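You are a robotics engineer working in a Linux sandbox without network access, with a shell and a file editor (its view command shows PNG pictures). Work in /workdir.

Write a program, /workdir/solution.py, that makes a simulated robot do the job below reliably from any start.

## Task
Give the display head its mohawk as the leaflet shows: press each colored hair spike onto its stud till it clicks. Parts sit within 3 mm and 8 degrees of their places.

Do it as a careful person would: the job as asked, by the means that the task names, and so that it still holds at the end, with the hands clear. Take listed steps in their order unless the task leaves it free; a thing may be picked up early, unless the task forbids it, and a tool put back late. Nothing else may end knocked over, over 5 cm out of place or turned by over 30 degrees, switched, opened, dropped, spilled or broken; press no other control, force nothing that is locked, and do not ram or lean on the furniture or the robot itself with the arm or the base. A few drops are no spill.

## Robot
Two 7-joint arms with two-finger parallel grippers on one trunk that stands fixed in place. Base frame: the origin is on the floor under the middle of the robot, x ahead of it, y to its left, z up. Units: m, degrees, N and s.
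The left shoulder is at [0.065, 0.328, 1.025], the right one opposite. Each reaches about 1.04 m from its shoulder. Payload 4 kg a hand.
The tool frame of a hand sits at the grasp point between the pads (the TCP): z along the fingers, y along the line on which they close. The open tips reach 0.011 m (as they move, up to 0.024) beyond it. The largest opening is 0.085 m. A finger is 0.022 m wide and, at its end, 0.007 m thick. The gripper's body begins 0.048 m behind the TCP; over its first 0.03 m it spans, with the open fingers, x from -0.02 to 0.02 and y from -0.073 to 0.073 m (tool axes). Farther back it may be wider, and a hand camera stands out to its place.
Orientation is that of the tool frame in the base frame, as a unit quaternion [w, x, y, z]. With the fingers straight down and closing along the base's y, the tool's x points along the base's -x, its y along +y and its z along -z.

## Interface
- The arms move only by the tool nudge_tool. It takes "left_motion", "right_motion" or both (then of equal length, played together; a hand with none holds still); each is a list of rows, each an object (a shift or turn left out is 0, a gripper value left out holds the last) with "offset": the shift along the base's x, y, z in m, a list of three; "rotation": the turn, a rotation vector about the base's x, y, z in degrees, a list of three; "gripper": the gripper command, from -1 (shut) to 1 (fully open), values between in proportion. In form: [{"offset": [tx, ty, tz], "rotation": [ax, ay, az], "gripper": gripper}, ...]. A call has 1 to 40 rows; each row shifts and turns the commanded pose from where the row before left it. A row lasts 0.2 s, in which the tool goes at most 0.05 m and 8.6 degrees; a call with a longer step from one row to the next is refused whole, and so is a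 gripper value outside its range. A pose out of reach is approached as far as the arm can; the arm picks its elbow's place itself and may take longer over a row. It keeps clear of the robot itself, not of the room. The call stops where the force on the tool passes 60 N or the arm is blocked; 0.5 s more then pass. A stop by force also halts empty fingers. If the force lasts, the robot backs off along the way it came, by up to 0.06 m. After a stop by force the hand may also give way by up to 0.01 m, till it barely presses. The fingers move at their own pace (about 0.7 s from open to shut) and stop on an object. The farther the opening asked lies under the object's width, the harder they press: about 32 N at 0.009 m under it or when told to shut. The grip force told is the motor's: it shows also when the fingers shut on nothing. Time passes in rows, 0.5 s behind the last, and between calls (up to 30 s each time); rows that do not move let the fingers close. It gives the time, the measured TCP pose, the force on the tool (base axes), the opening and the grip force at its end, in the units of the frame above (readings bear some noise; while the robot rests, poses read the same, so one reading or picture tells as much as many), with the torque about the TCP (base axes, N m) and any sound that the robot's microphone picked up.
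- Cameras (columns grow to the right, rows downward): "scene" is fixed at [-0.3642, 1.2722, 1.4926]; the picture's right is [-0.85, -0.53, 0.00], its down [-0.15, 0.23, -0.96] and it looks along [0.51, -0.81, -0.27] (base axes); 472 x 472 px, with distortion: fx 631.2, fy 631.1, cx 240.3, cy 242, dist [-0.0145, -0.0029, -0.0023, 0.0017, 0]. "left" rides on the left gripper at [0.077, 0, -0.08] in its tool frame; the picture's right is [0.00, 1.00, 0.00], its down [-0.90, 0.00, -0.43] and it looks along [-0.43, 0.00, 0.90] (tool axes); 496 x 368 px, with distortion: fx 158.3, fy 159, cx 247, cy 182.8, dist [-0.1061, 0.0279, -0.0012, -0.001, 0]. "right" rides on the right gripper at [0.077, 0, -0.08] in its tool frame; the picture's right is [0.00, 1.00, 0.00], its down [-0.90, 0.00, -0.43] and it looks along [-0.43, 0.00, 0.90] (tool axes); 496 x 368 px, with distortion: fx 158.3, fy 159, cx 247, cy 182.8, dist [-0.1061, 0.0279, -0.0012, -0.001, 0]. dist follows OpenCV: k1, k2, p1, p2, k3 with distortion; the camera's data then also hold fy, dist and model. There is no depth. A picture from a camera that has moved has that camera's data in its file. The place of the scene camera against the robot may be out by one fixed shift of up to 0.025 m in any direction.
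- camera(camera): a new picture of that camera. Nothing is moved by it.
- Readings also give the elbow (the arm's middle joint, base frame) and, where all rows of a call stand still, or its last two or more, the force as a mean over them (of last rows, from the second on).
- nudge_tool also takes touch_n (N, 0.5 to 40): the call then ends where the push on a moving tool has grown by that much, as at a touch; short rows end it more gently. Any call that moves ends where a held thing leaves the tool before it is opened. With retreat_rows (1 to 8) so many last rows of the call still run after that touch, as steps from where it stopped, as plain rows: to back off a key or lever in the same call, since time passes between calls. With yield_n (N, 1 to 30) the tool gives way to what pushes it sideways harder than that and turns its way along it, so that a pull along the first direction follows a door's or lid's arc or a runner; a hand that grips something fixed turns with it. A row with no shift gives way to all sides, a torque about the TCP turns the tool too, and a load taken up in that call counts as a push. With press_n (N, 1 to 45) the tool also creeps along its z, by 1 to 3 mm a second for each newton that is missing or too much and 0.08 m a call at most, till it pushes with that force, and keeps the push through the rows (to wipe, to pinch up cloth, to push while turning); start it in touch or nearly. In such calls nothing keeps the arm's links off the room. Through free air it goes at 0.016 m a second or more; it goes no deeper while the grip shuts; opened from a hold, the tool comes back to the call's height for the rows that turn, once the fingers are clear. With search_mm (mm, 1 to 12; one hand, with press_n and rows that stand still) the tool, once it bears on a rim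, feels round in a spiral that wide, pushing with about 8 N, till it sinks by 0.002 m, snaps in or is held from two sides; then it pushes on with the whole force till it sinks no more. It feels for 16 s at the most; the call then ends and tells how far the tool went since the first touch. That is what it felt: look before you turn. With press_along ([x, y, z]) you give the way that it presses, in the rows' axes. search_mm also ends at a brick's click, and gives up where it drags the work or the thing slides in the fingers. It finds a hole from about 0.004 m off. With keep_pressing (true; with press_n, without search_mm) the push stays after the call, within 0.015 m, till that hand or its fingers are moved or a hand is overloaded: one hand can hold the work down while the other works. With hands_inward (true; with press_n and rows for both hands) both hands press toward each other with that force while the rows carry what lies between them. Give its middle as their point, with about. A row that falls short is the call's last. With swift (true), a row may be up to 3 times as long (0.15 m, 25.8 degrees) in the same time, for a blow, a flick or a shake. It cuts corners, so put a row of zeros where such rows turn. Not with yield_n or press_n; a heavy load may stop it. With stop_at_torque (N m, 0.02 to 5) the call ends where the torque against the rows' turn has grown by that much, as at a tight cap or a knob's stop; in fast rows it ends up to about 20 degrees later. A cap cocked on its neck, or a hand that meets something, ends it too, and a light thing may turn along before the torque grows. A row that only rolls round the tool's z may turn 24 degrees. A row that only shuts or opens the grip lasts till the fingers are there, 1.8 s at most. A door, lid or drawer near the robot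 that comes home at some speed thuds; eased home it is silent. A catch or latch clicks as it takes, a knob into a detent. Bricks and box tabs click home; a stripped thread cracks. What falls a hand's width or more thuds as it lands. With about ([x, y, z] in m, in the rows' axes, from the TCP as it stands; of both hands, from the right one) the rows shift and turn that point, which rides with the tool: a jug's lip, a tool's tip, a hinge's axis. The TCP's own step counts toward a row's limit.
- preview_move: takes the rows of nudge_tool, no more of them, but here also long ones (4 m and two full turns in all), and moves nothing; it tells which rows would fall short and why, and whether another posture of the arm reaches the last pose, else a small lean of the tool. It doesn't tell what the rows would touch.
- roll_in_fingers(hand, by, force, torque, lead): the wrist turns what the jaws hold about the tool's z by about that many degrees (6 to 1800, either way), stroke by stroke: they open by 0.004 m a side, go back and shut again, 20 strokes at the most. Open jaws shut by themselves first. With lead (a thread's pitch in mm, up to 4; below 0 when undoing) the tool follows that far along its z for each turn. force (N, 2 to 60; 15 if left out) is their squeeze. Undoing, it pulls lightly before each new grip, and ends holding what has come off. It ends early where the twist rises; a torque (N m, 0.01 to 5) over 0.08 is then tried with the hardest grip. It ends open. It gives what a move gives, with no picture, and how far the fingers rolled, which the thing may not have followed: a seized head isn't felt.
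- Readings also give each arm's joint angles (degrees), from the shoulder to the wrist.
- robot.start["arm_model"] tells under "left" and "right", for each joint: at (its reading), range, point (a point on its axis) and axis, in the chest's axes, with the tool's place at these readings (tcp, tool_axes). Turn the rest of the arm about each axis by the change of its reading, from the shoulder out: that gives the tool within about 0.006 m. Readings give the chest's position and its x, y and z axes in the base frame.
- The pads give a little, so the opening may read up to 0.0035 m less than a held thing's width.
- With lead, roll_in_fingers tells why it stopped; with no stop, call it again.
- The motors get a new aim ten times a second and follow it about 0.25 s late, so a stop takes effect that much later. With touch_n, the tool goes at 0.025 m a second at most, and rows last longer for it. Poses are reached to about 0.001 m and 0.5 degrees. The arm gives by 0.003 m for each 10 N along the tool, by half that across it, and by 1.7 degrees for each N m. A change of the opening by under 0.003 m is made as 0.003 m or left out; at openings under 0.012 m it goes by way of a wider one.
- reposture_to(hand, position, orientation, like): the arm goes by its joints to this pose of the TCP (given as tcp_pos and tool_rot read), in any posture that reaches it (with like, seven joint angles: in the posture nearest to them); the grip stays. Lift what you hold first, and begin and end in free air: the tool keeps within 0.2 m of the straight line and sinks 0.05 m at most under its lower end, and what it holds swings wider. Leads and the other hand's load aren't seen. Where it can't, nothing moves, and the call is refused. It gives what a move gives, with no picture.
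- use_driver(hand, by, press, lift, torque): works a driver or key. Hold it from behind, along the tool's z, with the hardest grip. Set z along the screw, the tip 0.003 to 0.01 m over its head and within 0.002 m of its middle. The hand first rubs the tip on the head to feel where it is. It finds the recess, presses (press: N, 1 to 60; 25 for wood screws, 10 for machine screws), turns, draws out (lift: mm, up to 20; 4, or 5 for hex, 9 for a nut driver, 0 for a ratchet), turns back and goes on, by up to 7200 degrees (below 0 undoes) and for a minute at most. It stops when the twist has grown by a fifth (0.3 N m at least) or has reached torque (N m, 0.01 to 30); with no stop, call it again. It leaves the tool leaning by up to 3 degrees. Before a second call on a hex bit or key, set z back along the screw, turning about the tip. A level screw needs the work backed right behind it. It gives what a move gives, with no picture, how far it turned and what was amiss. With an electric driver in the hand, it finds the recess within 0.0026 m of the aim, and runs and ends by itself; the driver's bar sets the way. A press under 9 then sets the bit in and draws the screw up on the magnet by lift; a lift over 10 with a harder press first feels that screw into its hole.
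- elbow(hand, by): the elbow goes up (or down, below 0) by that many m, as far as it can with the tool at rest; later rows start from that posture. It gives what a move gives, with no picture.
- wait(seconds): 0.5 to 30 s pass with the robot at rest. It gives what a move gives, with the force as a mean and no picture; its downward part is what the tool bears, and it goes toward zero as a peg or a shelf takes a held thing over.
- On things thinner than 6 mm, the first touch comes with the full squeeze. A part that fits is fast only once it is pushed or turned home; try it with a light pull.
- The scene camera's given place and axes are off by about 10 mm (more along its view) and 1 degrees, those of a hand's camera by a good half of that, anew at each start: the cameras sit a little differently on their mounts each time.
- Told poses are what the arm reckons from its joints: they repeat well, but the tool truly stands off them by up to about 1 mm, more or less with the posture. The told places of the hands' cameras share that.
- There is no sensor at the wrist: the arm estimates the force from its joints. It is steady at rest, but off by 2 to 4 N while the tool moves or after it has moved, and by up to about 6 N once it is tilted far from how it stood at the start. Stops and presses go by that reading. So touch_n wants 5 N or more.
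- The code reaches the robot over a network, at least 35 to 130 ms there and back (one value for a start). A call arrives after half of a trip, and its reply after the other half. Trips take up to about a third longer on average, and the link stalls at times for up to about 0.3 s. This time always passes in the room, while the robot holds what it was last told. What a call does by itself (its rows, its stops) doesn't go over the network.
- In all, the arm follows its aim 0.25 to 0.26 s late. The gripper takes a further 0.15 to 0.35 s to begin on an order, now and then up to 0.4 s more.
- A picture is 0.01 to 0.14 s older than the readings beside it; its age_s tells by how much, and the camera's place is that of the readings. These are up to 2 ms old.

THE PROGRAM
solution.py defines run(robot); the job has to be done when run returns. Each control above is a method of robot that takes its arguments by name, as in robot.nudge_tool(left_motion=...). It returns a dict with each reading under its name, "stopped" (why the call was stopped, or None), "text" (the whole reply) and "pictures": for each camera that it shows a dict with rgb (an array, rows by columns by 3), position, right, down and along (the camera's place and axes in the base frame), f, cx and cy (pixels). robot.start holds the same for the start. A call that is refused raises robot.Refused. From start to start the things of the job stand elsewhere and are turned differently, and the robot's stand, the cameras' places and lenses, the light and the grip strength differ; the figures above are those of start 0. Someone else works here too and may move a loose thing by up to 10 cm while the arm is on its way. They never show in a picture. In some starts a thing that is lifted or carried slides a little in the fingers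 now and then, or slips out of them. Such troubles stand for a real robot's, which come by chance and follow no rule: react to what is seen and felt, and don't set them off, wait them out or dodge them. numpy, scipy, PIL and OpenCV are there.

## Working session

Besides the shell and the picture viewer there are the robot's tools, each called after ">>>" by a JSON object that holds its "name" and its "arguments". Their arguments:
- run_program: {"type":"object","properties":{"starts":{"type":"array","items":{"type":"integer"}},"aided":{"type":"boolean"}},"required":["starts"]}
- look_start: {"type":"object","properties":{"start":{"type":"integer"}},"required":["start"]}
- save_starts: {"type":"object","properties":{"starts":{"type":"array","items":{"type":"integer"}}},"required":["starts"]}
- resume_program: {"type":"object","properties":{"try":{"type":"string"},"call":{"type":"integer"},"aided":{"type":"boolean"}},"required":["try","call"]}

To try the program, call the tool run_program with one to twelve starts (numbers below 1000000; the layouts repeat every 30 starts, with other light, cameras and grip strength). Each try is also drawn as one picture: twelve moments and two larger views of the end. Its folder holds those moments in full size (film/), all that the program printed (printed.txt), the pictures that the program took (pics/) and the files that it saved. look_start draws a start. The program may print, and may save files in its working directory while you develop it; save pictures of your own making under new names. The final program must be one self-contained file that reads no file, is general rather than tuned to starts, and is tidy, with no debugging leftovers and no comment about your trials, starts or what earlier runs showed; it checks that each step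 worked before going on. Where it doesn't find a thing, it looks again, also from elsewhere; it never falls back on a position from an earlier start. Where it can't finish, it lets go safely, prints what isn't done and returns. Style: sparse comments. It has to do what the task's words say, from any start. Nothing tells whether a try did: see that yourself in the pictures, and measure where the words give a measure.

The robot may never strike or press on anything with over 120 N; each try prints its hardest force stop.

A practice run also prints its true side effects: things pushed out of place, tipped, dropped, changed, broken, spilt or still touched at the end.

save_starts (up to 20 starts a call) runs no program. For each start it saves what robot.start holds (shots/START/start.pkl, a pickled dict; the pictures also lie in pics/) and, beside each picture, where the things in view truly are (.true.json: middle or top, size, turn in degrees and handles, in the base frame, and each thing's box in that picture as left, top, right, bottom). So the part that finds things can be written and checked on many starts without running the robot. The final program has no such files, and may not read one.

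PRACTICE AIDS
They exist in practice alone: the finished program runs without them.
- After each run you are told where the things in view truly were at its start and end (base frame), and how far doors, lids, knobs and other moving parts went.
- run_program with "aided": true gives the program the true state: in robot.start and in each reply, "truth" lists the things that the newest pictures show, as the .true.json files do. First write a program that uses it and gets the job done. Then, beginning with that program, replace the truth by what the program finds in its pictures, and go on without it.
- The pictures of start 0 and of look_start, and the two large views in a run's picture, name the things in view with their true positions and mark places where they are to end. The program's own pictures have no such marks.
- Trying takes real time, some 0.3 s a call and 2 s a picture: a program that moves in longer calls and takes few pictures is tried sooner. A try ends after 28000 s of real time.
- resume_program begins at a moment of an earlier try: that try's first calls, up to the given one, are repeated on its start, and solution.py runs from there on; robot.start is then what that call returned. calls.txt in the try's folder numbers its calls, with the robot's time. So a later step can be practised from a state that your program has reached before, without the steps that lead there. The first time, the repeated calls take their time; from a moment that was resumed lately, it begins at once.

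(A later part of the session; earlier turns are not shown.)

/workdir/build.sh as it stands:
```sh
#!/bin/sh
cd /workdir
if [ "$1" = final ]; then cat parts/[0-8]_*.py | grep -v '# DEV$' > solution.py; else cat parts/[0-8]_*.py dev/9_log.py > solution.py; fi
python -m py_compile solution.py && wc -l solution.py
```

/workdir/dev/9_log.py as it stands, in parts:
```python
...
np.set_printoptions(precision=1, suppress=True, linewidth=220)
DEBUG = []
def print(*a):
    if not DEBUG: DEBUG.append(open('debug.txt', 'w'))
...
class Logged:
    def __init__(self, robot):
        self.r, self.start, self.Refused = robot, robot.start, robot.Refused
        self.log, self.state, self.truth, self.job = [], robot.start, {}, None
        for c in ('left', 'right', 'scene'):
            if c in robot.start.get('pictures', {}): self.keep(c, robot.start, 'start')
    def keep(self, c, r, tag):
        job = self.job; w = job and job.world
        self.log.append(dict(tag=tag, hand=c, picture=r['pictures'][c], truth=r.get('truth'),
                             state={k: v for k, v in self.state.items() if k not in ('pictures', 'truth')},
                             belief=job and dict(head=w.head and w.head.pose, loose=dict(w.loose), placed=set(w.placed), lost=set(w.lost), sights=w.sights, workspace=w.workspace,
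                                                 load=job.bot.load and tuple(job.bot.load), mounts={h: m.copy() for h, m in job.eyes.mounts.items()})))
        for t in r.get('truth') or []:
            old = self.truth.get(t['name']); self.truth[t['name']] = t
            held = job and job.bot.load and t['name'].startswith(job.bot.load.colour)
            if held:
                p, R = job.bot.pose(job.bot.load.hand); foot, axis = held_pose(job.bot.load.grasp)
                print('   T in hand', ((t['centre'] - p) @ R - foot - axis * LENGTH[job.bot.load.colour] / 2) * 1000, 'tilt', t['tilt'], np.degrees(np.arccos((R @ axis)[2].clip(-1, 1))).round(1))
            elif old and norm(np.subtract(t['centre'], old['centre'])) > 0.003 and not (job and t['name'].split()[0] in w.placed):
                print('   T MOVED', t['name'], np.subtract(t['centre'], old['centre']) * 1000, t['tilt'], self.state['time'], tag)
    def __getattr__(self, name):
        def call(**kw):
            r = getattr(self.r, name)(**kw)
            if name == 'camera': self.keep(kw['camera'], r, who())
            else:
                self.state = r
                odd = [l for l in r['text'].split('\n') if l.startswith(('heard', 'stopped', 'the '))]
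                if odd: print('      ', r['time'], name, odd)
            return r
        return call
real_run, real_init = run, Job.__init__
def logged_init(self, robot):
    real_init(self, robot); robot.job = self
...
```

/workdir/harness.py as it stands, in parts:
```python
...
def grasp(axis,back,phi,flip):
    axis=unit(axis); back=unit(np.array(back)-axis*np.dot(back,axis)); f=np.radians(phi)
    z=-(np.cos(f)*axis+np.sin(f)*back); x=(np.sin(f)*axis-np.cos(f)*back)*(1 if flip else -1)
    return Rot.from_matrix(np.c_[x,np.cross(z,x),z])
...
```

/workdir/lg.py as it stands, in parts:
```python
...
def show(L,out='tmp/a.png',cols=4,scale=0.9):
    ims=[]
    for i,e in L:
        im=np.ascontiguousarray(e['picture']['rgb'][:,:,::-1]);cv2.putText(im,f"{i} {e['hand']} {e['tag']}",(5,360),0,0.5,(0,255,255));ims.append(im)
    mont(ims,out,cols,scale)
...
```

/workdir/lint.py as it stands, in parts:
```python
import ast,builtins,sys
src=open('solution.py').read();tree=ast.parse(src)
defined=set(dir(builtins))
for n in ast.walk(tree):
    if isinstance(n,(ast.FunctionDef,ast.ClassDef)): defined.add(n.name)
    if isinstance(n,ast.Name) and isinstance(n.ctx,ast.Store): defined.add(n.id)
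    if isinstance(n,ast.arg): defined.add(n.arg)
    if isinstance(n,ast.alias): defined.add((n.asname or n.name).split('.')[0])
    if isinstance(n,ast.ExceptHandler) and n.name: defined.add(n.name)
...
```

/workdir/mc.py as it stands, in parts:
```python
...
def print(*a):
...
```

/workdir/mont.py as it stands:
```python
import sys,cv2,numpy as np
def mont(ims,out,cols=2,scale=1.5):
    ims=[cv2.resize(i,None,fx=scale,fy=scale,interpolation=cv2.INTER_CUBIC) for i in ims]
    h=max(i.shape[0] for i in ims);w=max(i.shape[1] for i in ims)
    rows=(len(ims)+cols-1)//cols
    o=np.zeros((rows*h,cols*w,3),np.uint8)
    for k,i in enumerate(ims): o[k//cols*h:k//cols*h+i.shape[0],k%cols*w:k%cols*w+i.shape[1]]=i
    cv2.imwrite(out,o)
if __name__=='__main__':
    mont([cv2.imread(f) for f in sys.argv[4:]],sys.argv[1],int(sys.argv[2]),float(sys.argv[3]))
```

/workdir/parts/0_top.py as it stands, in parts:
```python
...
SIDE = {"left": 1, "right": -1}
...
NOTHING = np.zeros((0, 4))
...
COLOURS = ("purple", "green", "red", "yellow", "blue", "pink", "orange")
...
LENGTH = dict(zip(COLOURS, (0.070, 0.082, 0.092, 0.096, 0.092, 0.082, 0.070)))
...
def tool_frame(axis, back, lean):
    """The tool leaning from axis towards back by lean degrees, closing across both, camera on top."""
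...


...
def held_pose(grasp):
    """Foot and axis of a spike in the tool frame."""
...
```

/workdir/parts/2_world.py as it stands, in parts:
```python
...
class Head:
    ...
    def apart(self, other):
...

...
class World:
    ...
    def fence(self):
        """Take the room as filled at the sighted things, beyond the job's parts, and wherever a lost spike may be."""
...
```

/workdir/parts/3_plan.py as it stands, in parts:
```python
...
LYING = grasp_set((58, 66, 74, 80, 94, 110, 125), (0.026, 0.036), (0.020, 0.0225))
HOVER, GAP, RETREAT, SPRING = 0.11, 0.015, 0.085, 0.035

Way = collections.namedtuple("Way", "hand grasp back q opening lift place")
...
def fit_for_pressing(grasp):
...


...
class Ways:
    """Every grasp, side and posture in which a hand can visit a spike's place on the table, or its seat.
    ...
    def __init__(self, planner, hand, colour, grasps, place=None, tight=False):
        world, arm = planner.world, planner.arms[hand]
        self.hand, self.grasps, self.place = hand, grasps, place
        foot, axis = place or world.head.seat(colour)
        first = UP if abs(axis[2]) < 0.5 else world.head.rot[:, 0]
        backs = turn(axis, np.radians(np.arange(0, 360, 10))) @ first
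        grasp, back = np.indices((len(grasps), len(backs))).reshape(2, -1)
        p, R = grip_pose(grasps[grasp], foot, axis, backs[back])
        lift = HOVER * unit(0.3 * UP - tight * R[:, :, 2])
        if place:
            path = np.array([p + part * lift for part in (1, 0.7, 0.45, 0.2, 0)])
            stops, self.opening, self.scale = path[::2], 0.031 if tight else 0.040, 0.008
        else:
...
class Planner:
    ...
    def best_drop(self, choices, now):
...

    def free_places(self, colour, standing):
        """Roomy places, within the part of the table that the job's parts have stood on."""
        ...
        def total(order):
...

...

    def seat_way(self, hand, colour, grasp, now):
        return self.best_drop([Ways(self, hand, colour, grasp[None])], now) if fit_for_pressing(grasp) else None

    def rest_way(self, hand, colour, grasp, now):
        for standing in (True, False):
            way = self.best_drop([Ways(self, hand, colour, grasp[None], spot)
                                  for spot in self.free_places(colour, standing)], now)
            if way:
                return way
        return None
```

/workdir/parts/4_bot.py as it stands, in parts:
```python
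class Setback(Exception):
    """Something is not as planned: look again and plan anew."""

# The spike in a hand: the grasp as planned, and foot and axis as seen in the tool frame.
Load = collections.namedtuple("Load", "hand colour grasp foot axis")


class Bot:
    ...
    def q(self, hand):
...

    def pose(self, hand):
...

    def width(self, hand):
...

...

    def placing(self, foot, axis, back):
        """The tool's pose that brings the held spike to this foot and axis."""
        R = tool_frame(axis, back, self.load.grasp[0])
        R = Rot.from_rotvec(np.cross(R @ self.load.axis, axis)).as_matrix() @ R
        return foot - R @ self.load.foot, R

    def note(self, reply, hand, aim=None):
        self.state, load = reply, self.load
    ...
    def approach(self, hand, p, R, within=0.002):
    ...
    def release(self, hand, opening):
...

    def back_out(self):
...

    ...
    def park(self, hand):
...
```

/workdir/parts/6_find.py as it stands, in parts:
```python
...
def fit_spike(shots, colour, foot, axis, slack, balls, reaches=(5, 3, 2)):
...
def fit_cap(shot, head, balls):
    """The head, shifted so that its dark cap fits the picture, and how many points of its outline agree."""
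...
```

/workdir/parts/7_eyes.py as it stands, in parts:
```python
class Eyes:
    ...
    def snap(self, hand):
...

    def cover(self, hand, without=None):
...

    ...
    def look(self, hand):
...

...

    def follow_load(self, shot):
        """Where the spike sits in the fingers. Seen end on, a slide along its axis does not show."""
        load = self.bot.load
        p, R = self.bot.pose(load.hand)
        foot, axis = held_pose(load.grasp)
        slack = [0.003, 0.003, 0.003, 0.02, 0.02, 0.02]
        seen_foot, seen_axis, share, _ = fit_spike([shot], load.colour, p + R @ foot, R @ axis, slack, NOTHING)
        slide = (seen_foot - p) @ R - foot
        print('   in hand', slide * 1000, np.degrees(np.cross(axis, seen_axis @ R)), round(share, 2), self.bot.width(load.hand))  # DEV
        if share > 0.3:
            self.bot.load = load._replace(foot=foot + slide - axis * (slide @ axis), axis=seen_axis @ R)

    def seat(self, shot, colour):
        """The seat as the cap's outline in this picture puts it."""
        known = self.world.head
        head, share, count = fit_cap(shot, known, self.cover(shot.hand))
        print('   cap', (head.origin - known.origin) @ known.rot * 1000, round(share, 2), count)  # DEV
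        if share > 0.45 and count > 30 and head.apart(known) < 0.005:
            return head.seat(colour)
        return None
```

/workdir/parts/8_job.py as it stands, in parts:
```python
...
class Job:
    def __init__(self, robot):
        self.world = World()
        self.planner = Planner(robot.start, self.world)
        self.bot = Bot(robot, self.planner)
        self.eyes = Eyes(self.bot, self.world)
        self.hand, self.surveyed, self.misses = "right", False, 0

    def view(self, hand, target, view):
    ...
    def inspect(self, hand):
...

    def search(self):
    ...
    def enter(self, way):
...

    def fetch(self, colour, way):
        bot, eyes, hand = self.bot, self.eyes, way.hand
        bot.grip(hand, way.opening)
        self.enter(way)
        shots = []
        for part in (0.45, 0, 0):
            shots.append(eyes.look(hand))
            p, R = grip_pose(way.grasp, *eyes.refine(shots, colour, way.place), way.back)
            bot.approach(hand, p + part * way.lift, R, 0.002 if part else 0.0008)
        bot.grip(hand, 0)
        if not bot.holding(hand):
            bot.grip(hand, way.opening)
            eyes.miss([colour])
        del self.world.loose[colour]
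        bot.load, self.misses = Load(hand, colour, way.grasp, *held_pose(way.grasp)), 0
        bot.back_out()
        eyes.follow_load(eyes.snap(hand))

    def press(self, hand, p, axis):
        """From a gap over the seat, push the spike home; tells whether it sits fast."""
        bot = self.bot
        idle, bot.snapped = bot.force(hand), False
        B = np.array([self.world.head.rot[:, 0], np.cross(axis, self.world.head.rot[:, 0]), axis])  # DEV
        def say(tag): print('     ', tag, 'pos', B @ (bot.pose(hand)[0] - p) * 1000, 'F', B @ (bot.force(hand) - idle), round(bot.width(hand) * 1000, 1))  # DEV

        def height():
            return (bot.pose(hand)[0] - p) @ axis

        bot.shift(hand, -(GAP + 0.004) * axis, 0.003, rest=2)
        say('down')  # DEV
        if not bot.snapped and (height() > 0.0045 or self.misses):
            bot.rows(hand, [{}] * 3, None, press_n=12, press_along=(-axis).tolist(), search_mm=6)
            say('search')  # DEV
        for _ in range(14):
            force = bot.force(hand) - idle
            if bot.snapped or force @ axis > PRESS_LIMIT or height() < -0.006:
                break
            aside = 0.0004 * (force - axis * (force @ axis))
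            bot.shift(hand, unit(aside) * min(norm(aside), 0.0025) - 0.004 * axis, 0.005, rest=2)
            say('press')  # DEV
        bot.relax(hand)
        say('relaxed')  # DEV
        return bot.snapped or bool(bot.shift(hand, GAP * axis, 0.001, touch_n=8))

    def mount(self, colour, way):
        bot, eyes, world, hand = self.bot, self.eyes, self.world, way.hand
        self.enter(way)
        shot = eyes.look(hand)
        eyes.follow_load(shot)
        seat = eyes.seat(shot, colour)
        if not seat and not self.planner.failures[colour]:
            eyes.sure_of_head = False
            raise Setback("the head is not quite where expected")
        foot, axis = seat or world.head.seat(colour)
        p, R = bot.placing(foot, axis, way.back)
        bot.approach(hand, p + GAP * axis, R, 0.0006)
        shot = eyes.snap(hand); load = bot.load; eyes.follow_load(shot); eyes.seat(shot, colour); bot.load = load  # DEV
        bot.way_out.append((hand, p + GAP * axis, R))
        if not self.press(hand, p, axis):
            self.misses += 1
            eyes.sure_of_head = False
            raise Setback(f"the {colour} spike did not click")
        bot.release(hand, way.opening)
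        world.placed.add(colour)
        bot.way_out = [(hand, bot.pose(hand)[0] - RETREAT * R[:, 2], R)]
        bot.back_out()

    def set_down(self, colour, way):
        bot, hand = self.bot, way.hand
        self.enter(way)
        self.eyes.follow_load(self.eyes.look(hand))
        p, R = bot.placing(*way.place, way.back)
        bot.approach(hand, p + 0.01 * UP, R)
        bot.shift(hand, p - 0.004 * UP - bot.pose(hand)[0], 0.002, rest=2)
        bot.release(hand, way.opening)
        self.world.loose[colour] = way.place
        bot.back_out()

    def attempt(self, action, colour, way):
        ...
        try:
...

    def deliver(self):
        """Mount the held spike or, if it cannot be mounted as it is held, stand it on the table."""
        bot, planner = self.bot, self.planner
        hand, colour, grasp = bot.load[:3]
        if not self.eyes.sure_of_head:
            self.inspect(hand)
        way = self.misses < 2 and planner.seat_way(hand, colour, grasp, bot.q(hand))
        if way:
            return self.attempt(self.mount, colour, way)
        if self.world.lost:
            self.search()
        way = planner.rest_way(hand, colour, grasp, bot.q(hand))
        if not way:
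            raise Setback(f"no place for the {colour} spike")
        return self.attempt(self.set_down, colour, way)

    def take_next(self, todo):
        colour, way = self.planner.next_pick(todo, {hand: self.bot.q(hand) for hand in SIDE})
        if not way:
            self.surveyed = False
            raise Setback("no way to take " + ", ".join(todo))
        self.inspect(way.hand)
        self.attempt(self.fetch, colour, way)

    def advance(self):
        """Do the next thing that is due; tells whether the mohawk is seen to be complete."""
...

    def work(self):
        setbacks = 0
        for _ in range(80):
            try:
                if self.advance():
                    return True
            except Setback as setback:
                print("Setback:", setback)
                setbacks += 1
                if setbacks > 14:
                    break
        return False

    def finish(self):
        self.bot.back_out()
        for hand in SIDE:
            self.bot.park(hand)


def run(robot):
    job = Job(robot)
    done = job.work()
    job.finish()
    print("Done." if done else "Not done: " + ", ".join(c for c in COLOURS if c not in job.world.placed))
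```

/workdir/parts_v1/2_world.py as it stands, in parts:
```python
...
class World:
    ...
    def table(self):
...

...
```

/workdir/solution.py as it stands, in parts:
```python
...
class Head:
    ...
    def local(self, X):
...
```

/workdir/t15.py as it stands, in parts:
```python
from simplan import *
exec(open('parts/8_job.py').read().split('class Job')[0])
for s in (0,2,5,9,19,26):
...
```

```bash
cd /workdir && cat mc.py bel.py lg.py | cut -c1-220
```

```text
import sys,pickle,json,glob,time,builtins
exec(''.join(open(f).read() for f in sorted(glob.glob('parts/[0-3]_*.py'))))
np.set_printoptions(precision=2,suppress=True,linewidth=200)
def print(*a):
    if not str(a[0]).startswith('   '): builtins.print(*a,flush=True)
def scene(s,rng):
    T={}
    for k in (s,s+30,s+60):
        for f in glob.glob(f'shots/{k}/pics/*.true.json'):
            for t in json.load(open(f))['things']: T[t['name']]=t
    st=pickle.load(open(f'shots/{s}/start.pkl','rb'))
    w=World();w.lost=set();h=T['display head'];H=w.head=Head([*h['centre'][:2],0.74,np.radians(h['yaw']+90)])
    for c in COLOURS:
        w.loose[c]=(np.r_[T[c+' hair spike']['centre'][:2],0.74],UP) if c+' hair spike' in T else (w.head.place([0.05,-0.2,0]),UP)
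    w.leaf=max(0.075,max(H.local(p[0])[0] for p in w.loose.values())+.012)+rng.uniform(.03,.08);w.home=H
    y,z=rng.uniform([-.21,.015],[.66,.26],(500,2)).T
    S=[np.c_[w.leaf+.71*z,y,z],rng.uniform([0,.29,.018],[.045,.335,.021],(10,3)),rng.uniform([-.07,.44,.1],[.07,.51,.18],(60,3))]
    w.sights=H.place(np.concatenate(S))
    return st,w
def finish(w): w.workspace=np.array([p[0] for p in w.loose.values() if upright(p[1])]);w.fence()
def move_head(w,rng):
    H=w.head
    for _ in range(1000):
        a,d=rng.uniform([0,.04],[7,.1]);v=np.array([np.cos(a)*d,np.sin(a)*d,0]);G=Head([*H.place(v),H.pose[3]+rng.uniform(-.05,.05)])
        if v[0]+.075<w.leaf-.02 and v[0]>-.1 and min(box_distance(G.local(p[0]),0,PLINTH) for p in w.loose.values())>.012+.02: w.head=G;return v
def move_spike(w,rng):
    for _ in range(1000):
        c=COLOURS[rng.integers(7)];a,d=rng.uniform([0,.04],[7,.1]);f=w.loose[c][0]+[np.cos(a)*d,np.sin(a)*d,0];l=w.head.local(f)
        if -.18<l[0]<w.leaf-.03 and -.27<l[1]<.27 and box_distance(l,0,PLINTH)>.03 and min(norm(f-p[0]) for o,p in w.loose.items() if o!=c)>.04: w.loose[c]=f,UP;return c,l
def play(st,w,log=False):
    P=Planner(st,w);now=dict(P.parked);out=[];bad=False
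    for step in STEPS:
        while todo:=[c for c in step if c not in w.placed]:
            c,pick=P.next_pick(todo,now)
            if pick is None:
                out.append('NO WAY '+str([(c,w.head.local(w.loose[c][0])[:2].round(3).tolist()) for c in todo]));return True,out
            h=pick.hand;o=P.parked[OTHER[h]]
            if log and P.route(h,P.parked[h],pick.q,hand_balls(pick.opening),o,False) is None: out.append('NO ROUTE')
            del w.loose[c]
            seat=c in todo and P.seat_way(h,c,pick.grasp,pick.q)
            if not seat:
                rest=P.rest_way(h,c,pick.grasp,pick.q);out.append(f'{c} relay {pick.grasp*[1,1e3,1e3]}');w.loose[c]=rest.place;w.fence()
                if len(out)>8: return True,out
                continue
            if log and P.route(h,pick.q,seat.q,np.r_[hand_balls(0.023),spike_balls(c,*held_pose(pick.grasp))],o,True) is None: out.append('NO ROUTE2')
            w.placed.add(c)
    return False,out
if __name__=='__main__':
  mode=sys.argv[1]
  for k in eval(sys.argv[2]):
    rng=np.random.default_rng(k);st,w=scene(k%30,rng);t0=time.time()
    v={'head':move_head,'spike':move_spike,'none':lambda *a:0}[mode](w,rng);finish(w)
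    print(k,v,'leaf %.3f'%w.leaf,*play(st,w,len(sys.argv)>3),round(time.time()-t0))
import glob,pickle,time,sys,os,builtins
exec(''.join(open(f).read() for f in sorted(glob.glob('parts/[0-8]_*.py'))))
from mont import mont
np.set_printoptions(precision=2,suppress=True,linewidth=200)
def log(run): return [e for e in pickle.load(open(glob.glob(f'runs/{run}/log.pkl')[0],'rb')) if e['hand']!='scene']
def world_of(e):
    b=e['belief'];w=World();w.head=b['head'] is not None and Head(b['head']) or None
    w.loose,w.placed,w.lost,w.sights,w.workspace=dict(b['loose']),set(b['placed']),set(b['lost']),b['sights'],b['workspace']
    return w
def start_of(run): return pickle.load(open(f'shots/{int(run.split("start")[1])%30}/start.pkl','rb'))
def tool(e):
    h,st=e['hand'],e['state'];return np.array(st[h+'_tcp_pos']),Rot.from_quat(np.roll(st[h+'_tool_rot'],-1)).as_matrix()
def shot_of(e,mounts=None):
    h=e['hand'];p,R=tool(e);b=hand_balls(min(e['state'][h+'_grip_width'],.085))+[0,0,0,.0015];b=b[b[:,2]>-.09]
    s=Shot(e['picture'],h,(mounts or e['belief']['mounts'])[h],np.c_[p+b[:,:3]@R.T,b[:,3]]);s.e=e;return s
def load_balls(e):
    l=e['belief']['load']
    if not l or l[0]!=e['hand']: return NOTHING
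    p,R=tool(e);return spike_balls(l[1],p+R@l[3],R@l[4])
def truths(L):
    T={};out=[]
    for e in L: T={**T,**{t['name']:t for t in e['truth'] or []}};out.append(T)
    return out
def true_head(T): t=T['display head'];return Head([*t['centre'][:2],.74,np.radians(t['yaw']+90)])
def big(s,k=3,gamma=0.7):
    return cv2.resize((255*(s.rgb[:,:,::-1]/255.)**gamma).astype(np.uint8),None,fx=k,fy=k,interpolation=cv2.INTER_CUBIC)
def dots(im,uv,k=3,col=(0,0,255),r=1):
    for a in np.reshape(uv,(-1,2)):
        if abs(a).max()<2000: cv2.circle(im,tuple(np.round((a+.5)*k-.5).astype(int)),r,col,-1)
def crop(im,c,n):
    x,y=np.clip(np.round(c).astype(int),n,np.array(im.shape[1::-1])-n);return im[y-n:y+n,x-n:x+n].copy()
import pickle,cv2,numpy as np,sys,glob
from mont import mont
def load(run):
    return pickle.load(open(glob.glob(f'runs/{run}*/log.pkl')[0],'rb'))
def show(L,out='tmp/a.png',cols=4,scale=0.9):
    ims=[]
    for i,e in L:
        im=np.ascontiguousarray(e['picture']['rgb'][:,:,::-1]);cv2.putText(im,f"{i} {e['hand']} {e['tag']}",(5,360),0,0.5,(0,255,255));ims.append(im)
    mont(ims,out,cols,scale)
if __name__=='__main__':
    L=[(i,e) for i,e in enumerate(load(sys.argv[1])) if e['hand']!='scene']
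    if len(sys.argv)>2: L=[x for x in L if eval(sys.argv[2],{'i':x[0],'tag':x[1]['tag'],'hand':x[1]['hand']})]
    show(L[:20],cols=4 if len(L)>9 else 3,scale=0.9 if len(L)>9 else 1.2)
```

```bash
cd /workdir && python summ.py 016 v | cut -c1-260
```

```text
== 016_start19 ['1792', '1798'] ['Not done: orange', 'time 2918.5']
         T MOVED display head [13. 87.  0.] 0  ['T MOVED display head [13. 87.  0.] 0 69.0 survey']
   purple left [35. 38. | cap ['[-0.1 -0.1 0. ] 0.83 48', '[-0.3 0.2 0. ] 0.78 63'] | down ['[-0.4 -0.4 1.2]']  | end ['[-0.5 -0.1 -0.4]'] ['18.5']
   green left [45. 46. | cap ['[ 2.8 -12. 0. ] 0.52 60'] | down []  | end [] []
      349.6 mount green left [45. 46. 12.] [-0 ['Setback: the head is not quite where expected']
   green left [45. 46. | cap ['[ 3.6 -6.6 -0. ] 0.63 63', '[-0.4 0.2 0. ] 0.96 67'] | down ['[ 0.1 -0. 1. ]']  | end ['[-0.3 -0.1 -0.2]'] ['23.8']
   red right [45. 30. | cap [] | down []  | end [] []
      442.9 mount red right [45. 30. 12.] [-0. ['Setback: not where expected: orange']
   red right [45. 30. | cap ['[-1.2 0.4 -0. ] 0.97 70', '[ 0. 0.6 -0. ] 0.94 86'] | down ['[-1.1 0.6 12.2]'] S | end ['[ 1.4 -1.8 2.6]'] ['22.2']
   yellow left [45. 46. | cap ['[ 0.1 -0.1 0. ] 0.98 82', '[ 0.1 -0.1 0. ] 1.0 92'] | down ['[0. 0.1 0.7]']  | end ['[ 0.4 -0.3 -0.6]'] ['21.1']
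   blue right [35. 30. | cap ['[-0.5 0.2 -0. ] 0.9 93', '[-0.1 -0. -0. ] 0.93 122'] | down ['[ 0.3 -0.4 1.4]']  | end ['[ 0.3 -0.5 0.2]'] ['22.7']
   pink right [35. 30. | cap ['[-0.8 0.3 -0. ] 0.95 93', '[-0.3 0.6 -0. ] 0.98 122'] | down ['[ 0.6 -0.4 1.5]']  | end ['[ 0.9 -0.5 0.3]'] ['15.9']
      755.2 mount pink right [35. 30. 12.] [-0 ['Setback: no way to take orange', 'Setback: no way to take orange', 'Setback: no way to take orange', 'no view right (-35, 50, 0.33, -60)', 'Setback: no way to take orange', 'Setback: no way to take orange']
== 016_start2 ['1656', '1448'] ['Done.', 'time 752.3']
   red right [45. 30. | cap ['[-0.4 0.1 0. ] 0.59 86', '[ 0.1 -0. -0. ] 0.87 105'] | down ['[ 1.1 -0.4 1.5]']  | end ['[1.5 0. 0. ]'] ['20.8']
   purple left [35. 46. | cap ['[-0.4 -0.3 -0. ] 0.62 47', '[-0.3 -3.1 -0. ] 0.66 38'] | down ['[0.8 0.1 5.6]'] S | end ['[ 5. -2.2 7.7]'] ['20.']
   green left [25. 46. | cap ['[-1. -0.3 -0. ] 0.47 49', '[-0.3 -0.7 -0. ] 0.95 58'] | down ['[0.8 0.2 0.4]']  | end ['[ 1.6 0.1 -1. ]'] ['16.5']
   orange left [45. 30. | cap ['[-2.6 -3.6 -0.1] 0.63 82', '[-2.8 -4.2 -0. ] 0.8 61'] | down ['[ 0.3 0.2 -1.1]']  | end ['[ 0.7 0.1 -2.4]'] ['23.']
   pink left [45. 30. | cap ['[-2.8 -2.9 -0. ] 0.55 104', '[-1.8 -2.4 -0. ] 0.59 90'] | down ['[ 0.8 0.4 -0.6]']  | end ['[ 1.3 0.2 -1.9]'] ['22.8']
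   blue left [35. 30. | cap ['[-2.4 -1.8 -0. ] 0.66 101', '[-1.6 -3.6 -0. ] 0.69 108'] | down ['[0.6 0.2 0.5]']  | end ['[ 0.9 -0.4 -0.6]'] ['16.5']
   yellow left [55. 46. | cap ['[-1.1 -2.2 -0. ] 0.89 35', '[-0. -0.8 0. ] 0.62 16'] | down ['[ 0.9 -0.8 0.6]']  | end ['[ 1.2 -0.2 -0.5]'] ['23.9']
== 016_start26 ['2074', '1601'] ['Done.', 'time 829.0']
   purple right [45. 30. | cap ['[-0.1 -0.8 0. ] 0.94 71', '[-0.6 -0.9 0.1] 0.83 48'] | down ['[-0.2 -0.9 1.5]']  | end ['[ 0.1 -0.7 0.1]'] ['12.4']
   green left [45. 46. | cap ['[-0.4 -0.5 -0. ] 1.0 62', '[-0.6 -0.1 0. ] 1.0 65'] | down ['[ 0.4 -0.2 0.8]']  | end ['[-0.3 -0.4 -0.3]'] ['19.8']
   red right [45. 30. | cap ['[-0.2 -0.7 0. ] 0.91 74', '[-0.3 -0.2 0. ] 0.92 73'] | down ['[-0.2 0.3 1.3]']  | end ['[-0.2 0.4 -0. ]'] ['14.3']
   orange right [45. 30. | cap ['[-1.1 -0.6 0. ] 0.98 82', '[-1.3 -0.1 0. ] 0.9 81'] | down ['[-0.2 0.1 0.4]']  | end ['[-0.8 -0.4 -0.9]'] ['25.8']
   pink right [45. 30. | cap ['[-0.6 -0.2 0. ] 0.67 107', '[-1.1 -0.1 0. ] 0.7 105'] | down ['[-0.1 -0.4 6.8]'] S | end ['[-0.7 0.2 0. ]'] []
   yellow left [65. 46. | cap ['[ 8.7 8.1 -0. ] 0.67 39'] | down []  | end [] []
      673.1 mount yellow left [65. 46. 12.] [- ['Setback: the head is not quite where expected']
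   yellow left [65. 46. | cap ['[7. 7.2 0. ] 0.72 36', '[-0.3 0.1 -0. ] 1.0 11'] | down ['[ 0.2 -0.5 1. ]']  | end ['[ 0.4 -0.5 -0.4]'] ['29.8']
   blue right [25. 46. | cap ['[-0.4 0.1 0. ] 0.92 83', '[-0.6 -0.1 0. ] 1.0 117'] | down ['[ 0.2 -0.4 1.3]']  | end ['[ 0.2 -0.7 0.3]'] ['19.2']
== 016_start28 ['1763', '1662'] ['Done.', 'time 829.6']
   red right [35. 30. | cap ['[ 0.4 -0.2 0. ] 1.0 66', '[-0.1 -0.3 0. ] 1.0 86'] | down ['[-0.1 0.4 1.2]']  | end ['[-0. 0.4 -0.2]'] ['27.6']
   purple right [35. 46. | cap ['[ 0.7 -1. 0. ] 0.95 43', '[-0.2 -1. 0. ] 1.0 55'] | down ['[-1.2 -0.5 4.6]'] S | end ['[ 3.4 -3.9 5.4]'] ['26.4']
   green left [25. 38. | cap ['[-0.6 -0.6 0. ] 0.92 88', '[-1.2 0.4 0. ] 1.0 121'] | down ['[-0.1 0.7 1.8]']  | end ['[-0.4 1. 0.6]'] ['17.3']
   yellow right [35. 30. | cap ['[ 0.4 -0.1 0. ] 0.79 87', '[0.7 0.6 0. ] 1.0 103'] | down ['[0.6 0. 0.9]']  | end ['[ 0.4 0.2 -0.5]'] ['23.4']
   blue right [45. 30. | cap ['[0.5 1.1 0. ] 0.86 73', '[0.3 1.4 0. ] 0.91 89'] | down ['[ 0.4 -0.2 0.5]']  | end ['[ 0.6 0.2 -0.9]'] ['18.8']
      605.7 mount blue right [45. 30. 12.] [-0 ['REFUSED [-19.  23.   1.  98. 105. -72. -60.] [  2.  32.   2.  97.  54. -71. -28.]']
   orange right [35. 30. | cap ['[-1.3 1.2 0. ] 0.92 75', '[-1.4 1.6 0.1] 0.99 82'] | down ['[0. 0.3 2.4]']  | end ['[-0.5 0.3 1.2]'] ['24.5']
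   pink right [25. 38. | cap ['[ 1.4 -0.2 0. ] 0.92 87', '[1.5 0.6 0. ] 0.99 115'] | down ['[-0. 0.4 0.1]']  | end ['[-0.3 0.4 -1.1]'] ['22.7']
== 016_start7 ['1757', '1783'] ['Done.', 'time 795.5']
   red right [45. 38. | cap ['[-0.2 -0.2 0. ] 0.89 79', '[-0. -0. -0.] 0.93 96'] | down ['[ 0.8 -0.5 1.5]']  | end ['[ 1.1 -0.5 0.3]'] ['16.6']
   purple right [55. 38. | cap ['[-0.3 1. -0. ] 0.5 58', '[-0.2 0.6 -0. ] 0.75 48'] | down ['[ 0.7 -0.6 -0.6]']  | end ['[ 0.9 -0.6 -1.8]'] ['12.6']
   green left [25. 38. | cap ['[-0.2 -0. 0. ] 0.86 87', '[-0.5 -0.1 0. ] 0.99 119'] | down ['[-0.3 0.8 0.6]']  | end ['[-0.5 0.6 -0.5]'] ['18.3']
   orange left [55. 30. | cap ['[-0.4 0. 0. ] 0.79 94', '[-0.7 -0.1 0. ] 0.84 77'] | down ['[-0.4 -0.1 1.2]']  | end ['[-0.3 -0.5 0.4]'] ['17.2']
   pink left [45. 30. | cap ['[-0.3 0.2 0. ] 0.61 114', '[-0.8 0.5 0. ] 0.75 110'] | down ['[-0. 0.1 0.9]']  | end ['[-0.3 -0.5 -0.4]'] ['27.6']
   blue left [35. 30. | cap ['[ 2.2 -6.8 0. ] 0.34 110'] | down []  | end [] []
      644.1 mount blue left [35. 30. 12.] [-0. ['Setback: the head is not quite where expected']
   blue left [35. 30. | cap ['[-0.4 -0. 0. ] 0.74 98', '[-0.5 -0.2 0. ] 0.81 131'] | down ['[-0.7 -0. 0.8]']  | end ['[-0.6 -0.5 -0.4]'] ['14.2']
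   yellow left [25. 46. | cap ['[-0.3 -0.1 0. ] 0.86 96', '[-0.3 -0. 0. ] 0.93 132'] | down ['[-0.5 0.2 1.1]']  | end ['[-0.5 0.4 -0.1]'] ['14.5']
== 016_start9 ['2097', '2173'] ['Done.', 'time 799.8']
   red right [45. 30. | cap ['[-0.9 -1.2 0. ] 0.91 87', '[-1.5 -1.1 0. ] 0.92 90'] | down ['[ 0.6 -0.1 1. ]']  | end ['[ 0.5 0.1 -0.3]'] ['21.6']
   purple right [55. 30. | cap ['[-0.7 -0.7 0. ] 0.57 53', '[-1.7 -1. 0.1] 0.71 48'] | down ['[-0.5 0.2 0.9]']  | end ['[-0.4 0.3 -0.3]'] ['21.4']
   green left [25. 46. | cap ['[ 0.1 -0.7 0. ] 0.85 79', '[-0.4 -0.3 0. ] 0.99 109'] | down ['[-0.2 0.1 1.2]']  | end ['[-0.7 0.6 0.3]'] ['21.4']
   orange left [45. 30. | cap ['[-0.3 -0.1 0. ] 0.75 75', '[-0.9 0.2 0. ] 0.92 76'] | down ['[-0.7 0.4 1.3]']  | end ['[-0.6 0. -0.1]'] ['21.']
   pink right [45. 46. | cap ['[-1. 0.9 0. ] 0.56 103', '[-1.4 0.8 0. ] 0.57 107'] | down ['[-0.1 -0.1 1. ]']  | end ['[-0.2 -0.2 -0.1]'] ['26.3']
   blue left [35. 30. | cap ['[-0.6 0.1 0. ] 0.6 104', '[-0.7 0. 0. ] 0.77 115'] | down ['[0.8 0.6 8.7]'] S | end ['[-0. 1.3 0.9]'] []
   yellow left [55. 46. | cap ['[-0.3 -0.3 0. ] 0.81 47', '[ 0.3 -0.1 0. ] 0.69 36'] | down ['[-0.2 -0.7 0.7]']  | end ['[ 0.3 -0.3 -0.6]'] ['23.5']
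      742.2 mount yellow left [55. 46. 12.] [- ['REFUSED [-30.  23. -25. 131.  49. -54.  -6.] [ -3.  34. -26. 139.   1. -87.  15.]']/workdir/summ.py:6: SyntaxWarning: invalid escape sequence '\('
  odd=[l.strip()[:150] for l in b.split('\n') if re.search('Setback|MOVED|REFUSED|stopped(?! in row 3 \(\w+ hand\): (it sank|it clicked))|CRASH|no view',l)]
```

```bash
cd /workdir && grep -l -i "slip\|left the tool" runs/*/debug.txt runs/*/printed.txt 2>/dev/null; for f in $(grep -l -i "slip\|left the tool" runs/*/debug.txt runs/*/printed.txt 2>/dev/null); do echo == $f; grep -n -i -B12 -A12 "slip\|left the tool" $f | cut -c1-220 | head -60; done
```

```text
runs/014_start2/printed.txt
== runs/014_start2/printed.txt
12-      press pos [-0.4 -0.1  3. ] F [-3.1 -3.1 15.3] rot [ 0.8 -1.  -0.3] 22.1
13-      press pos [-0.7 -0.1  2.8] F [-3.3 -3.6 19.2] rot [ 1.  -1.3 -0.3] 22.1
14-       194.0 nudge_tool ['heard: snap']
15-      press pos [-0.5  0.3  1.7] F [-5.4 -4.5 21.7] rot [ 1.2 -1.4 -0.3] 22.1
16-   RESULT red True 22
17-      unloaded pos [-0.1  0.5  2. ] F [ 1.7  0.1 -1.3] rot [ 0.2 -0.2 -0.3] 22.1
18-      open pos [-0.7 -0.7  1.5] F [ 0.4 -1.1 -1.7] rot [-0.2  0.1 -0.2] 27.5
19-   seated [-0.   0.3 -0.6] 17
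20-   order ('purple', 'green') [3.69, 2.13]
21-199.3 purple right [55. 38. 12.] [-0.2 -1.   0. ] [-0.9 -0.3  0.4] [ 64.4  51.6  -0.   55.2  49.9  60.6 -19.5]
22-   shut 22.1 35.0 [-0.1 -0.1  0.1] [ 0.7 -2.4  0.7]
23-   in hand [-64.    9.5  54.3] tilt 18 0.3 0.0207
24:       229.1 reposture_to ['stopped (right hand): the held thing left the tool; the commanded pose is now the measured one']
25-   POSTURE OFF [-25.  20.  -8.   1. -35.   2.  50.] [ 28.  50.   4.  38. -18.  78.  55.]
26:SETBACK the spike slipped out
```

```bash
cd /workdir && cat runs/014_start2/printed.txt | cut -c1-250 | tail -30; tail -12 runs/014_start2/calls.txt | cut -c1-250; ls runs/014_start2 runs/016_start2; grep -h "T in hand" runs/016*/debug.txt | awk '{print}' | cut -c1-80 | head -5
```

```text
no view (-35, 50, 0.33, -60)
TRUTH mohawk leaflet [211.3  -4.2 133. ] [0.42, 0.193, 0.265] 2.0
   order ('red', 'purple', 'green') [1.34, 3.69, 2.13]
135.9 red right [45. 30. 12.] [-0.6 -0.8  0. ] [-0.6 -0.7  0.2] [40.3 34.  -0.1 70.7 -6.6 42.3 31.6]
   shut 22.4 34.8 [ 0.  -0.3  0.3] [ 0.7 -3.1 -0.5]
   in hand [-0.   0.2  0.1] tilt 0 0.2 0.0224
   in hand [-1.4  0.7  1.5] tilt 17 17.0 0.0221
      above pos [ 0.3  0.1 14.6] F [-0.1 -1.1 -1.1] rot [ 0. -0.  0.] 22.1
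      down pos [-0.3 -0.   3.3] F [-0.  -1.7  5.7] rot [ 0.5 -0.5 -0.1] 22.1
      press pos [-0.4 -0.1  3.2] F [-0.6 -2.1  9.4] rot [ 0.6 -0.6 -0.3] 22.1
      press pos [-0.3 -0.   3.2] F [-2.2 -2.6 11.9] rot [ 0.7 -0.7 -0.3] 22.1
      press pos [-0.4 -0.1  3. ] F [-3.1 -3.1 15.3] rot [ 0.8 -1.  -0.3] 22.1
      press pos [-0.7 -0.1  2.8] F [-3.3 -3.6 19.2] rot [ 1.  -1.3 -0.3] 22.1
       194.0 nudge_tool ['heard: snap']
      press pos [-0.5  0.3  1.7] F [-5.4 -4.5 21.7] rot [ 1.2 -1.4 -0.3] 22.1
   RESULT red True 22
      unloaded pos [-0.1  0.5  2. ] F [ 1.7  0.1 -1.3] rot [ 0.2 -0.2 -0.3] 22.1
      open pos [-0.7 -0.7  1.5] F [ 0.4 -1.1 -1.7] rot [-0.2  0.1 -0.2] 27.5
   seated [-0.   0.3 -0.6] 17
   order ('purple', 'green') [3.69, 2.13]
199.3 purple right [55. 38. 12.] [-0.2 -1.   0. ] [-0.9 -0.3  0.4] [ 64.4  51.6  -0.   55.2  49.9  60.6 -19.5]
   shut 22.1 35.0 [-0.1 -0.1  0.1] [ 0.7 -2.4  0.7]
   in hand [-64.    9.5  54.3] tilt 18 0.3 0.0207
       229.1 reposture_to ['stopped (right hand): the held thing left the tool; the commanded pose is now the measured one']
   POSTURE OFF [-25.  20.  -8.   1. -35.   2.  50.] [ 28.  50.   4.  38. -18.  78.  55.]
SETBACK the spike slipped out
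117 222.2 s camera
118 223.8 s nudge_tool
119 223.9 s camera
120 225.2 s nudge_tool
121 225.3 s camera
122 226.5 s nudge_tool
123 226.5 s camera
124 228.3 s nudge_tool
125 228.3 s camera
126 229.1 s reposture_to
127 229.1 s camera
128 229.2 s camera
runs/014_start2:
calls.txt
film
film.png
log.pkl
pics
printed.txt
solution.py

runs/016_start2:
calls.txt
debug.txt
film
film.png
log.pkl
pics
printed.txt
solution.py
   T in hand [ 0.8  0.1 -0. ] tilt 1 0.5
   T in hand [ 0.7 -0.1  0.2] tilt 51 51.0
   T in hand [ 0.6 -0.  -0. ] tilt 51 51.8
   T in hand [-0.1 -0.2  0.1] tilt 0 0.1
   T in hand [-0.4 -0.4  0.3] tilt 34 34.0
```

```bash
cd /workdir && cp -r parts parts_v3 && python - <<'EOF'
import re
def sub(f, a, b, n=1):
    s=open(f).read(); assert s.count(a)>=1, (f,a); assert n==0 or s.count(a)==n, (f,a,s.count(a)); open(f,'w').write(s.replace(a,b))

# planner: grip no higher than the spike's taper allows
sub('parts/3_plan.py', """        world, arm = planner.world, planner.arms[hand]
        self.hand, self.grasps, self.place = hand, grasps, place
""", """        world, arm = planner.world, planner.arms[hand]
        grasps = np.minimum(grasps, [np.inf, HIGHEST_GRIP * LENGTH[colour], np.inf])
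        self.hand, self.grasps, self.place = hand, grasps, place
""")
sub('parts/3_plan.py', "HOVER, GAP, RETREAT, SPRING = 0.11, 0.015, 0.085, 0.035\n", "HIGHEST_GRIP = 0.57  # of the spike's length; above it the taper squeezes out of the pads\nHOVER, GAP, RETREAT, SPRING = 0.11, 0.015, 0.085, 0.035\n")
sub('parts/3_plan.py', """    def rest_way(self, hand, colour, grasp, now):
        for standing in (True, False):
            way = self.best_drop([Ways(self, hand, colour, grasp[None], spot)
                                  for spot in self.free_places(colour, standing)], now)
            if way:
                return way
        return None
""", """    def rest_way(self, colour, pick, now):
        \"\"\"A way to set a held spike down: upright if it can be, else lying, else where it was picked.\"\"\"
        for spots in (self.free_places(colour, True), self.free_places(colour, False), [pick.place]):
            way = self.best_drop([Ways(self, pick.hand, colour, pick.grasp[None], spot, tight)
                                  for spot in spots for tight in (False, True)], now)
            if way:
                return way
        return None
""")
sub('parts/3_plan.py', """    def seat_way(self, hand, colour, grasp, now):
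        return self.best_drop([Ways(self, hand, colour, grasp[None])], now) if fit_for_pressing(grasp) else None
""", """    def seat_way(self, colour, pick, now):
        return fit_for_pressing(pick.grasp) and self.best_drop([Ways(self, pick.hand, colour, pick.grasp[None])], now)
""")

# load
sub('parts/4_bot.py', """# The spike in a hand: the grasp as planned, and foot and axis as seen in the tool frame.
Load = collections.namedtuple("Load", "hand colour grasp foot axis")
""", """class Load:
    \"\"\"The spike in a hand: how it was picked, its foot and axis in the tool frame, and how its mounting went.\"\"\"

    def __init__(self, colour, pick):
        self.colour, self.pick, self.hand = colour, pick, pick.hand
        self.foot, self.axis = held_pose(pick.grasp)
        self.misses, self.rechecked = 0, False

    def placing(self, foot, axis, back):
        \"\"\"The tool's pose that brings the spike to this foot and axis.\"\"\"
        R = tool_frame(axis, back, self.pick.grasp[0])
        return foot - R @ self.foot, R
""")
sub('parts/4_bot.py', """    def placing(self, foot, axis, back):
        \"\"\"The tool's pose that brings the held spike to this foot and axis.\"\"\"
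        R = tool_frame(axis, back, self.load.grasp[0])
        R = Rot.from_rotvec(np.cross(R @ self.load.axis, axis)).as_matrix() @ R
        return foot - R @ self.load.foot, R

""", "")

s=open('parts/7_eyes.py').read()
s=s[:s.index("    def follow_load(self, shot):")]+'''    def follow_load(self, shot):
        """Where the spike sits in the fingers. Seen end on, a slide along its axis does not show."""
        load = self.bot.load
        p, R = self.bot.pose(load.hand)
        foot, axis = held_pose(load.pick.grasp)
        seen, _, share, _ = fit_spike([shot], load.colour, p + R @ foot, R @ axis, [0.003] * 3 + [1e-4] * 3, NOTHING)
        slide = (seen - p) @ R - foot
        print('   in hand', slide * 1000, round(share, 2), self.bot.width(load.hand))  # DEV
        if share > 0.3:
            load.foot = foot + slide - axis * (slide @ axis)

    def head_by_cap(self, shot, least_share):
        """The head as the cap's outline puts it, or None if that belies what is known of it."""
        known = self.world.head
        head, share, count = fit_cap(shot, known, self.cover(shot.hand))
        print('   cap', (head.origin - known.origin) @ known.rot * 1000, round(share, 2), count)  # DEV
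        if count < 30:
            return known
        return head if share > least_share and head.apart(known) < 0.006 else None
'''
open('parts/7_eyes.py','w').write(s)

f='parts/8_job.py'
sub(f, """        self.hand, self.surveyed, self.misses = "right", False, 0
""", """        self.hand, self.surveyed = "right", False
""")
sub(f, """        bot.load, self.misses = Load(hand, colour, way.grasp, *held_pose(way.grasp)), 0
        bot.back_out()
        eyes.follow_load(eyes.snap(hand))
""", """        bot.load = Load(colour, way)
        bot.back_out()
""")
sub(f, "(height() > 0.0045 or self.misses)", "(height() > 0.0045 or bot.load.misses)")
s=open(f).read()
a,b=s.index("    def mount(self"),s.index("    def set_down(self")
s=s[:a]+'''    def mount(self, colour, way):
        bot, eyes, world, hand, load = self.bot, self.eyes, self.world, way.hand, self.bot.load
        self.enter(way)
        shot = eyes.look(hand)
        if not load.rechecked and not eyes.head_by_cap(shot, 0.45):
            load.rechecked, eyes.sure_of_head = True, False
            raise Setback("the head is not quite where expected")
        eyes.follow_load(shot)
        foot, axis = world.head.seat(colour)
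        bot.approach(hand, *load.placing(foot + GAP * axis, axis, way.back))
        bot.way_out.append((hand, *bot.pose(hand)))
        shot = eyes.snap(hand)
        eyes.follow_load(shot)
        foot, axis = (eyes.head_by_cap(shot, 0.6) or world.head).seat(colour)
        p, R = load.placing(foot, axis, way.back)
        bot.approach(hand, p + GAP * axis, R, 0.0006)
        if not self.press(hand, p, axis):
            load.misses, eyes.sure_of_head = load.misses + 1, False
            raise Setback(f"the {colour} spike did not click")
        bot.release(hand, way.opening)
        world.placed.add(colour)
        bot.way_out = [(hand, bot.pose(hand)[0] - RETREAT * R[:, 2], R)]
        bot.back_out()

'''+s[b:]
open(f,'w').write(s)
sub(f, "p, R = bot.placing(*way.place, way.back)", "p, R = bot.load.placing(*way.place, way.back)")
s=open(f).read()
a,b=s.index("    def deliver(self"),s.index("    def take_next(self")
s=s[:a]+'''    def put_away(self):
        load = self.bot.load
        way = self.planner.rest_way(load.colour, load.pick, self.bot.q(load.hand))
        if not way:
            raise Setback(f"no place for the {load.colour} spike")
        self.attempt(self.set_down, load.colour, way)

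    def deliver(self):
        """Mount the held spike or, if it cannot be mounted as it is held, stand it on the table."""
        load = self.bot.load
        if not self.eyes.sure_of_head:
            self.inspect(load.hand)
        way = load.misses < 2 and self.planner.seat_way(load.colour, load.pick, self.bot.q(load.hand))
        if way:
            self.attempt(self.mount, load.colour, way)
        elif self.world.lost:
            self.search()
        else:
            self.put_away()

'''+s[b:]
a=s.index("    def work(self")
s=s[:a]+'''    def work(self):
        """Go on until the job is done or a setback keeps coming back."""
        setbacks = collections.Counter()
        for _ in range(100):
            try:
                if self.advance():
                    return True
            except Setback as setback:
                print("Setback:", setback)
                setbacks[str(setback)] += 1
                if setbacks[str(setback)] > 4 or setbacks.total() > 24:
                    break
        return False

    def finish(self):
        """Put down whatever is still held and take both hands clear."""
        bot = self.bot
        for _ in range(4):
            try:
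                bot.back_out()
                if bot.load:
                    self.world.lost.clear()
                    self.world.fence()
                    self.put_away()
                for hand in SIDE:
                    bot.park(hand)
                return
            except Setback as setback:
                print("Setback:", setback)


def run(robot):
    job = Job(robot)
    done = job.work()
    job.finish()
    missing = [colour for colour in COLOURS if colour not in job.world.placed]
    print("Done." if done else "Not done: " + (", ".join(missing) or "the last look at the mohawk"))
'''
open(f,'w').write(s)

sub('dev/9_log.py', "load=job.bot.load and tuple(job.bot.load),", "load=job.bot.load and (job.bot.load.hand, job.bot.load.colour, job.bot.load.pick.grasp, job.bot.load.foot, job.bot.load.axis),")
sub('dev/9_log.py', "held_pose(job.bot.load.grasp)", "held_pose(job.bot.load.pick.grasp)")
sub('mc.py', "P.seat_way(h,c,pick.grasp,pick.q)", "P.seat_way(c,pick,pick.q)")
sub('mc.py', "P.rest_way(h,c,pick.grasp,pick.q)", "P.rest_way(c,pick,pick.q)")
EOF
./build.sh && python lint.py; (timeout 570 python mc.py none "range(0,30,2)" > tmp/mc_a.txt 2>&1 &) ; timeout 570 python mc.py none "range(1,30,2)" > tmp/mc_b.txt 2>&1; cat tmp/mc_a.txt tmp/mc_b.txt
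```

```text
1543 solution.py
undefined set()
unused {'INFO', '_', 'time', '__getattr__'}
long [(543, 128), (1011, 126), (1501, 155), (1515, 178), (1516, 235), (1522, 195), (1523, 130), (1524, 130)]
0 0 leaf 0.200 False [] 31
2 0 leaf 0.118 False [] 31
4 0 leaf 0.201 False [] 33
6 0 leaf 0.188 False [] 34
8 0 leaf 0.196 False [] 34
10 0 leaf 0.239 False [] 33
12 0 leaf 0.153 False [] 33
14 0 leaf 0.147 False [] 35
16 0 leaf 0.183 False [] 32
18 0 leaf 0.132 False [] 35
20 0 leaf 0.183 False [] 31
22 0 leaf 0.148 False [] 33
24 0 leaf 0.122 False [] 33
26 0 leaf 0.193 False [] 34
1 0 leaf 0.131 False [] 34
3 0 leaf 0.155 False [] 30
5 0 leaf 0.165 False [] 32
7 0 leaf 0.148 False [] 34
9 0 leaf 0.174 False [] 30
11 0 leaf 0.136 False [] 34
13 0 leaf 0.203 False [] 31
15 0 leaf 0.140 False [] 34
17 0 leaf 0.149 False [] 34
19 0 leaf 0.196 False [] 30
21 0 leaf 0.182 False [] 34
23 0 leaf 0.169 False [] 32
25 0 leaf 0.171 False [] 32
27 0 leaf 0.189 False [] 32
29 0 leaf 0.108 False [] 34
```

```bash
cd /workdir && python - <<'EOF'
def sub(f, a, b, n=1):
    s=open(f).read(); assert s.count(a)>=1, (f,a); assert n==0 or s.count(a)==n, (f,a,s.count(a)); open(f,'w').write(s.replace(a,b))
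f='dev/9_log.py'
sub(f, """        self.log, self.state, self.truth, self.job = [], robot.start, {}, None
""", """        self.log, self.state, self.truth, self.job = [], robot.start, {}, None
        rng = np.random.default_rng(int(robot.start['pictures']['left']['rgb'].sum()) + SEED)
        self.drops = {int(k): int(rng.integers(1, 4)) for k in rng.choice(7, DROPS, replace=False)}
        self.loads, self.since = [], 0
""")
sub(f, """            r = getattr(self.r, name)(**kw)
""", """            r = getattr(self.r, name)(**kw)
            load = self.job and self.job.bot.load
            if load and name in ('nudge_tool', 'reposture_to', 'wait'):
                if load not in self.loads: self.loads.append(load); self.since = 0
                self.since += 1
                if self.drops.get(len(self.loads) - 1) == self.since:
                    self.r.nudge_tool(**{load.hand + '_motion': [{'gripper': -0.3}]})
                    r = self.r.nudge_tool(**{load.hand + '_motion': [{'gripper': -1}]})
                    print('Setback test: let go of', load.colour, 'at', self.job.world.head.local(np.array(r[load.hand + '_tcp_pos'])) * 1000, r['time'])
""")
sub(f, "DEBUG = []\n", "DEBUG, DROPS, SEED = [], 0, 0\n")
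s=open('build.sh').read()
s=s.replace("python -m py_compile", """[ -n "$DROPS" ] && sed -i "s/^DEBUG, DROPS, SEED = .*/DEBUG, DROPS, SEED = [], $DROPS, ${SEED:-0}/" solution.py\npython -m py_compile""")
open('build.sh','w').write(s)
s=open('summ.py').read().replace("re.search('Setback","re.search(r'Setback");open('summ.py','w').write(s)
EOF
DROPS=1 ./build.sh && grep -n "^DEBUG" solution.py
```

```text
1554 solution.py
1493:DEBUG, DROPS, SEED = [], 1, 0
```

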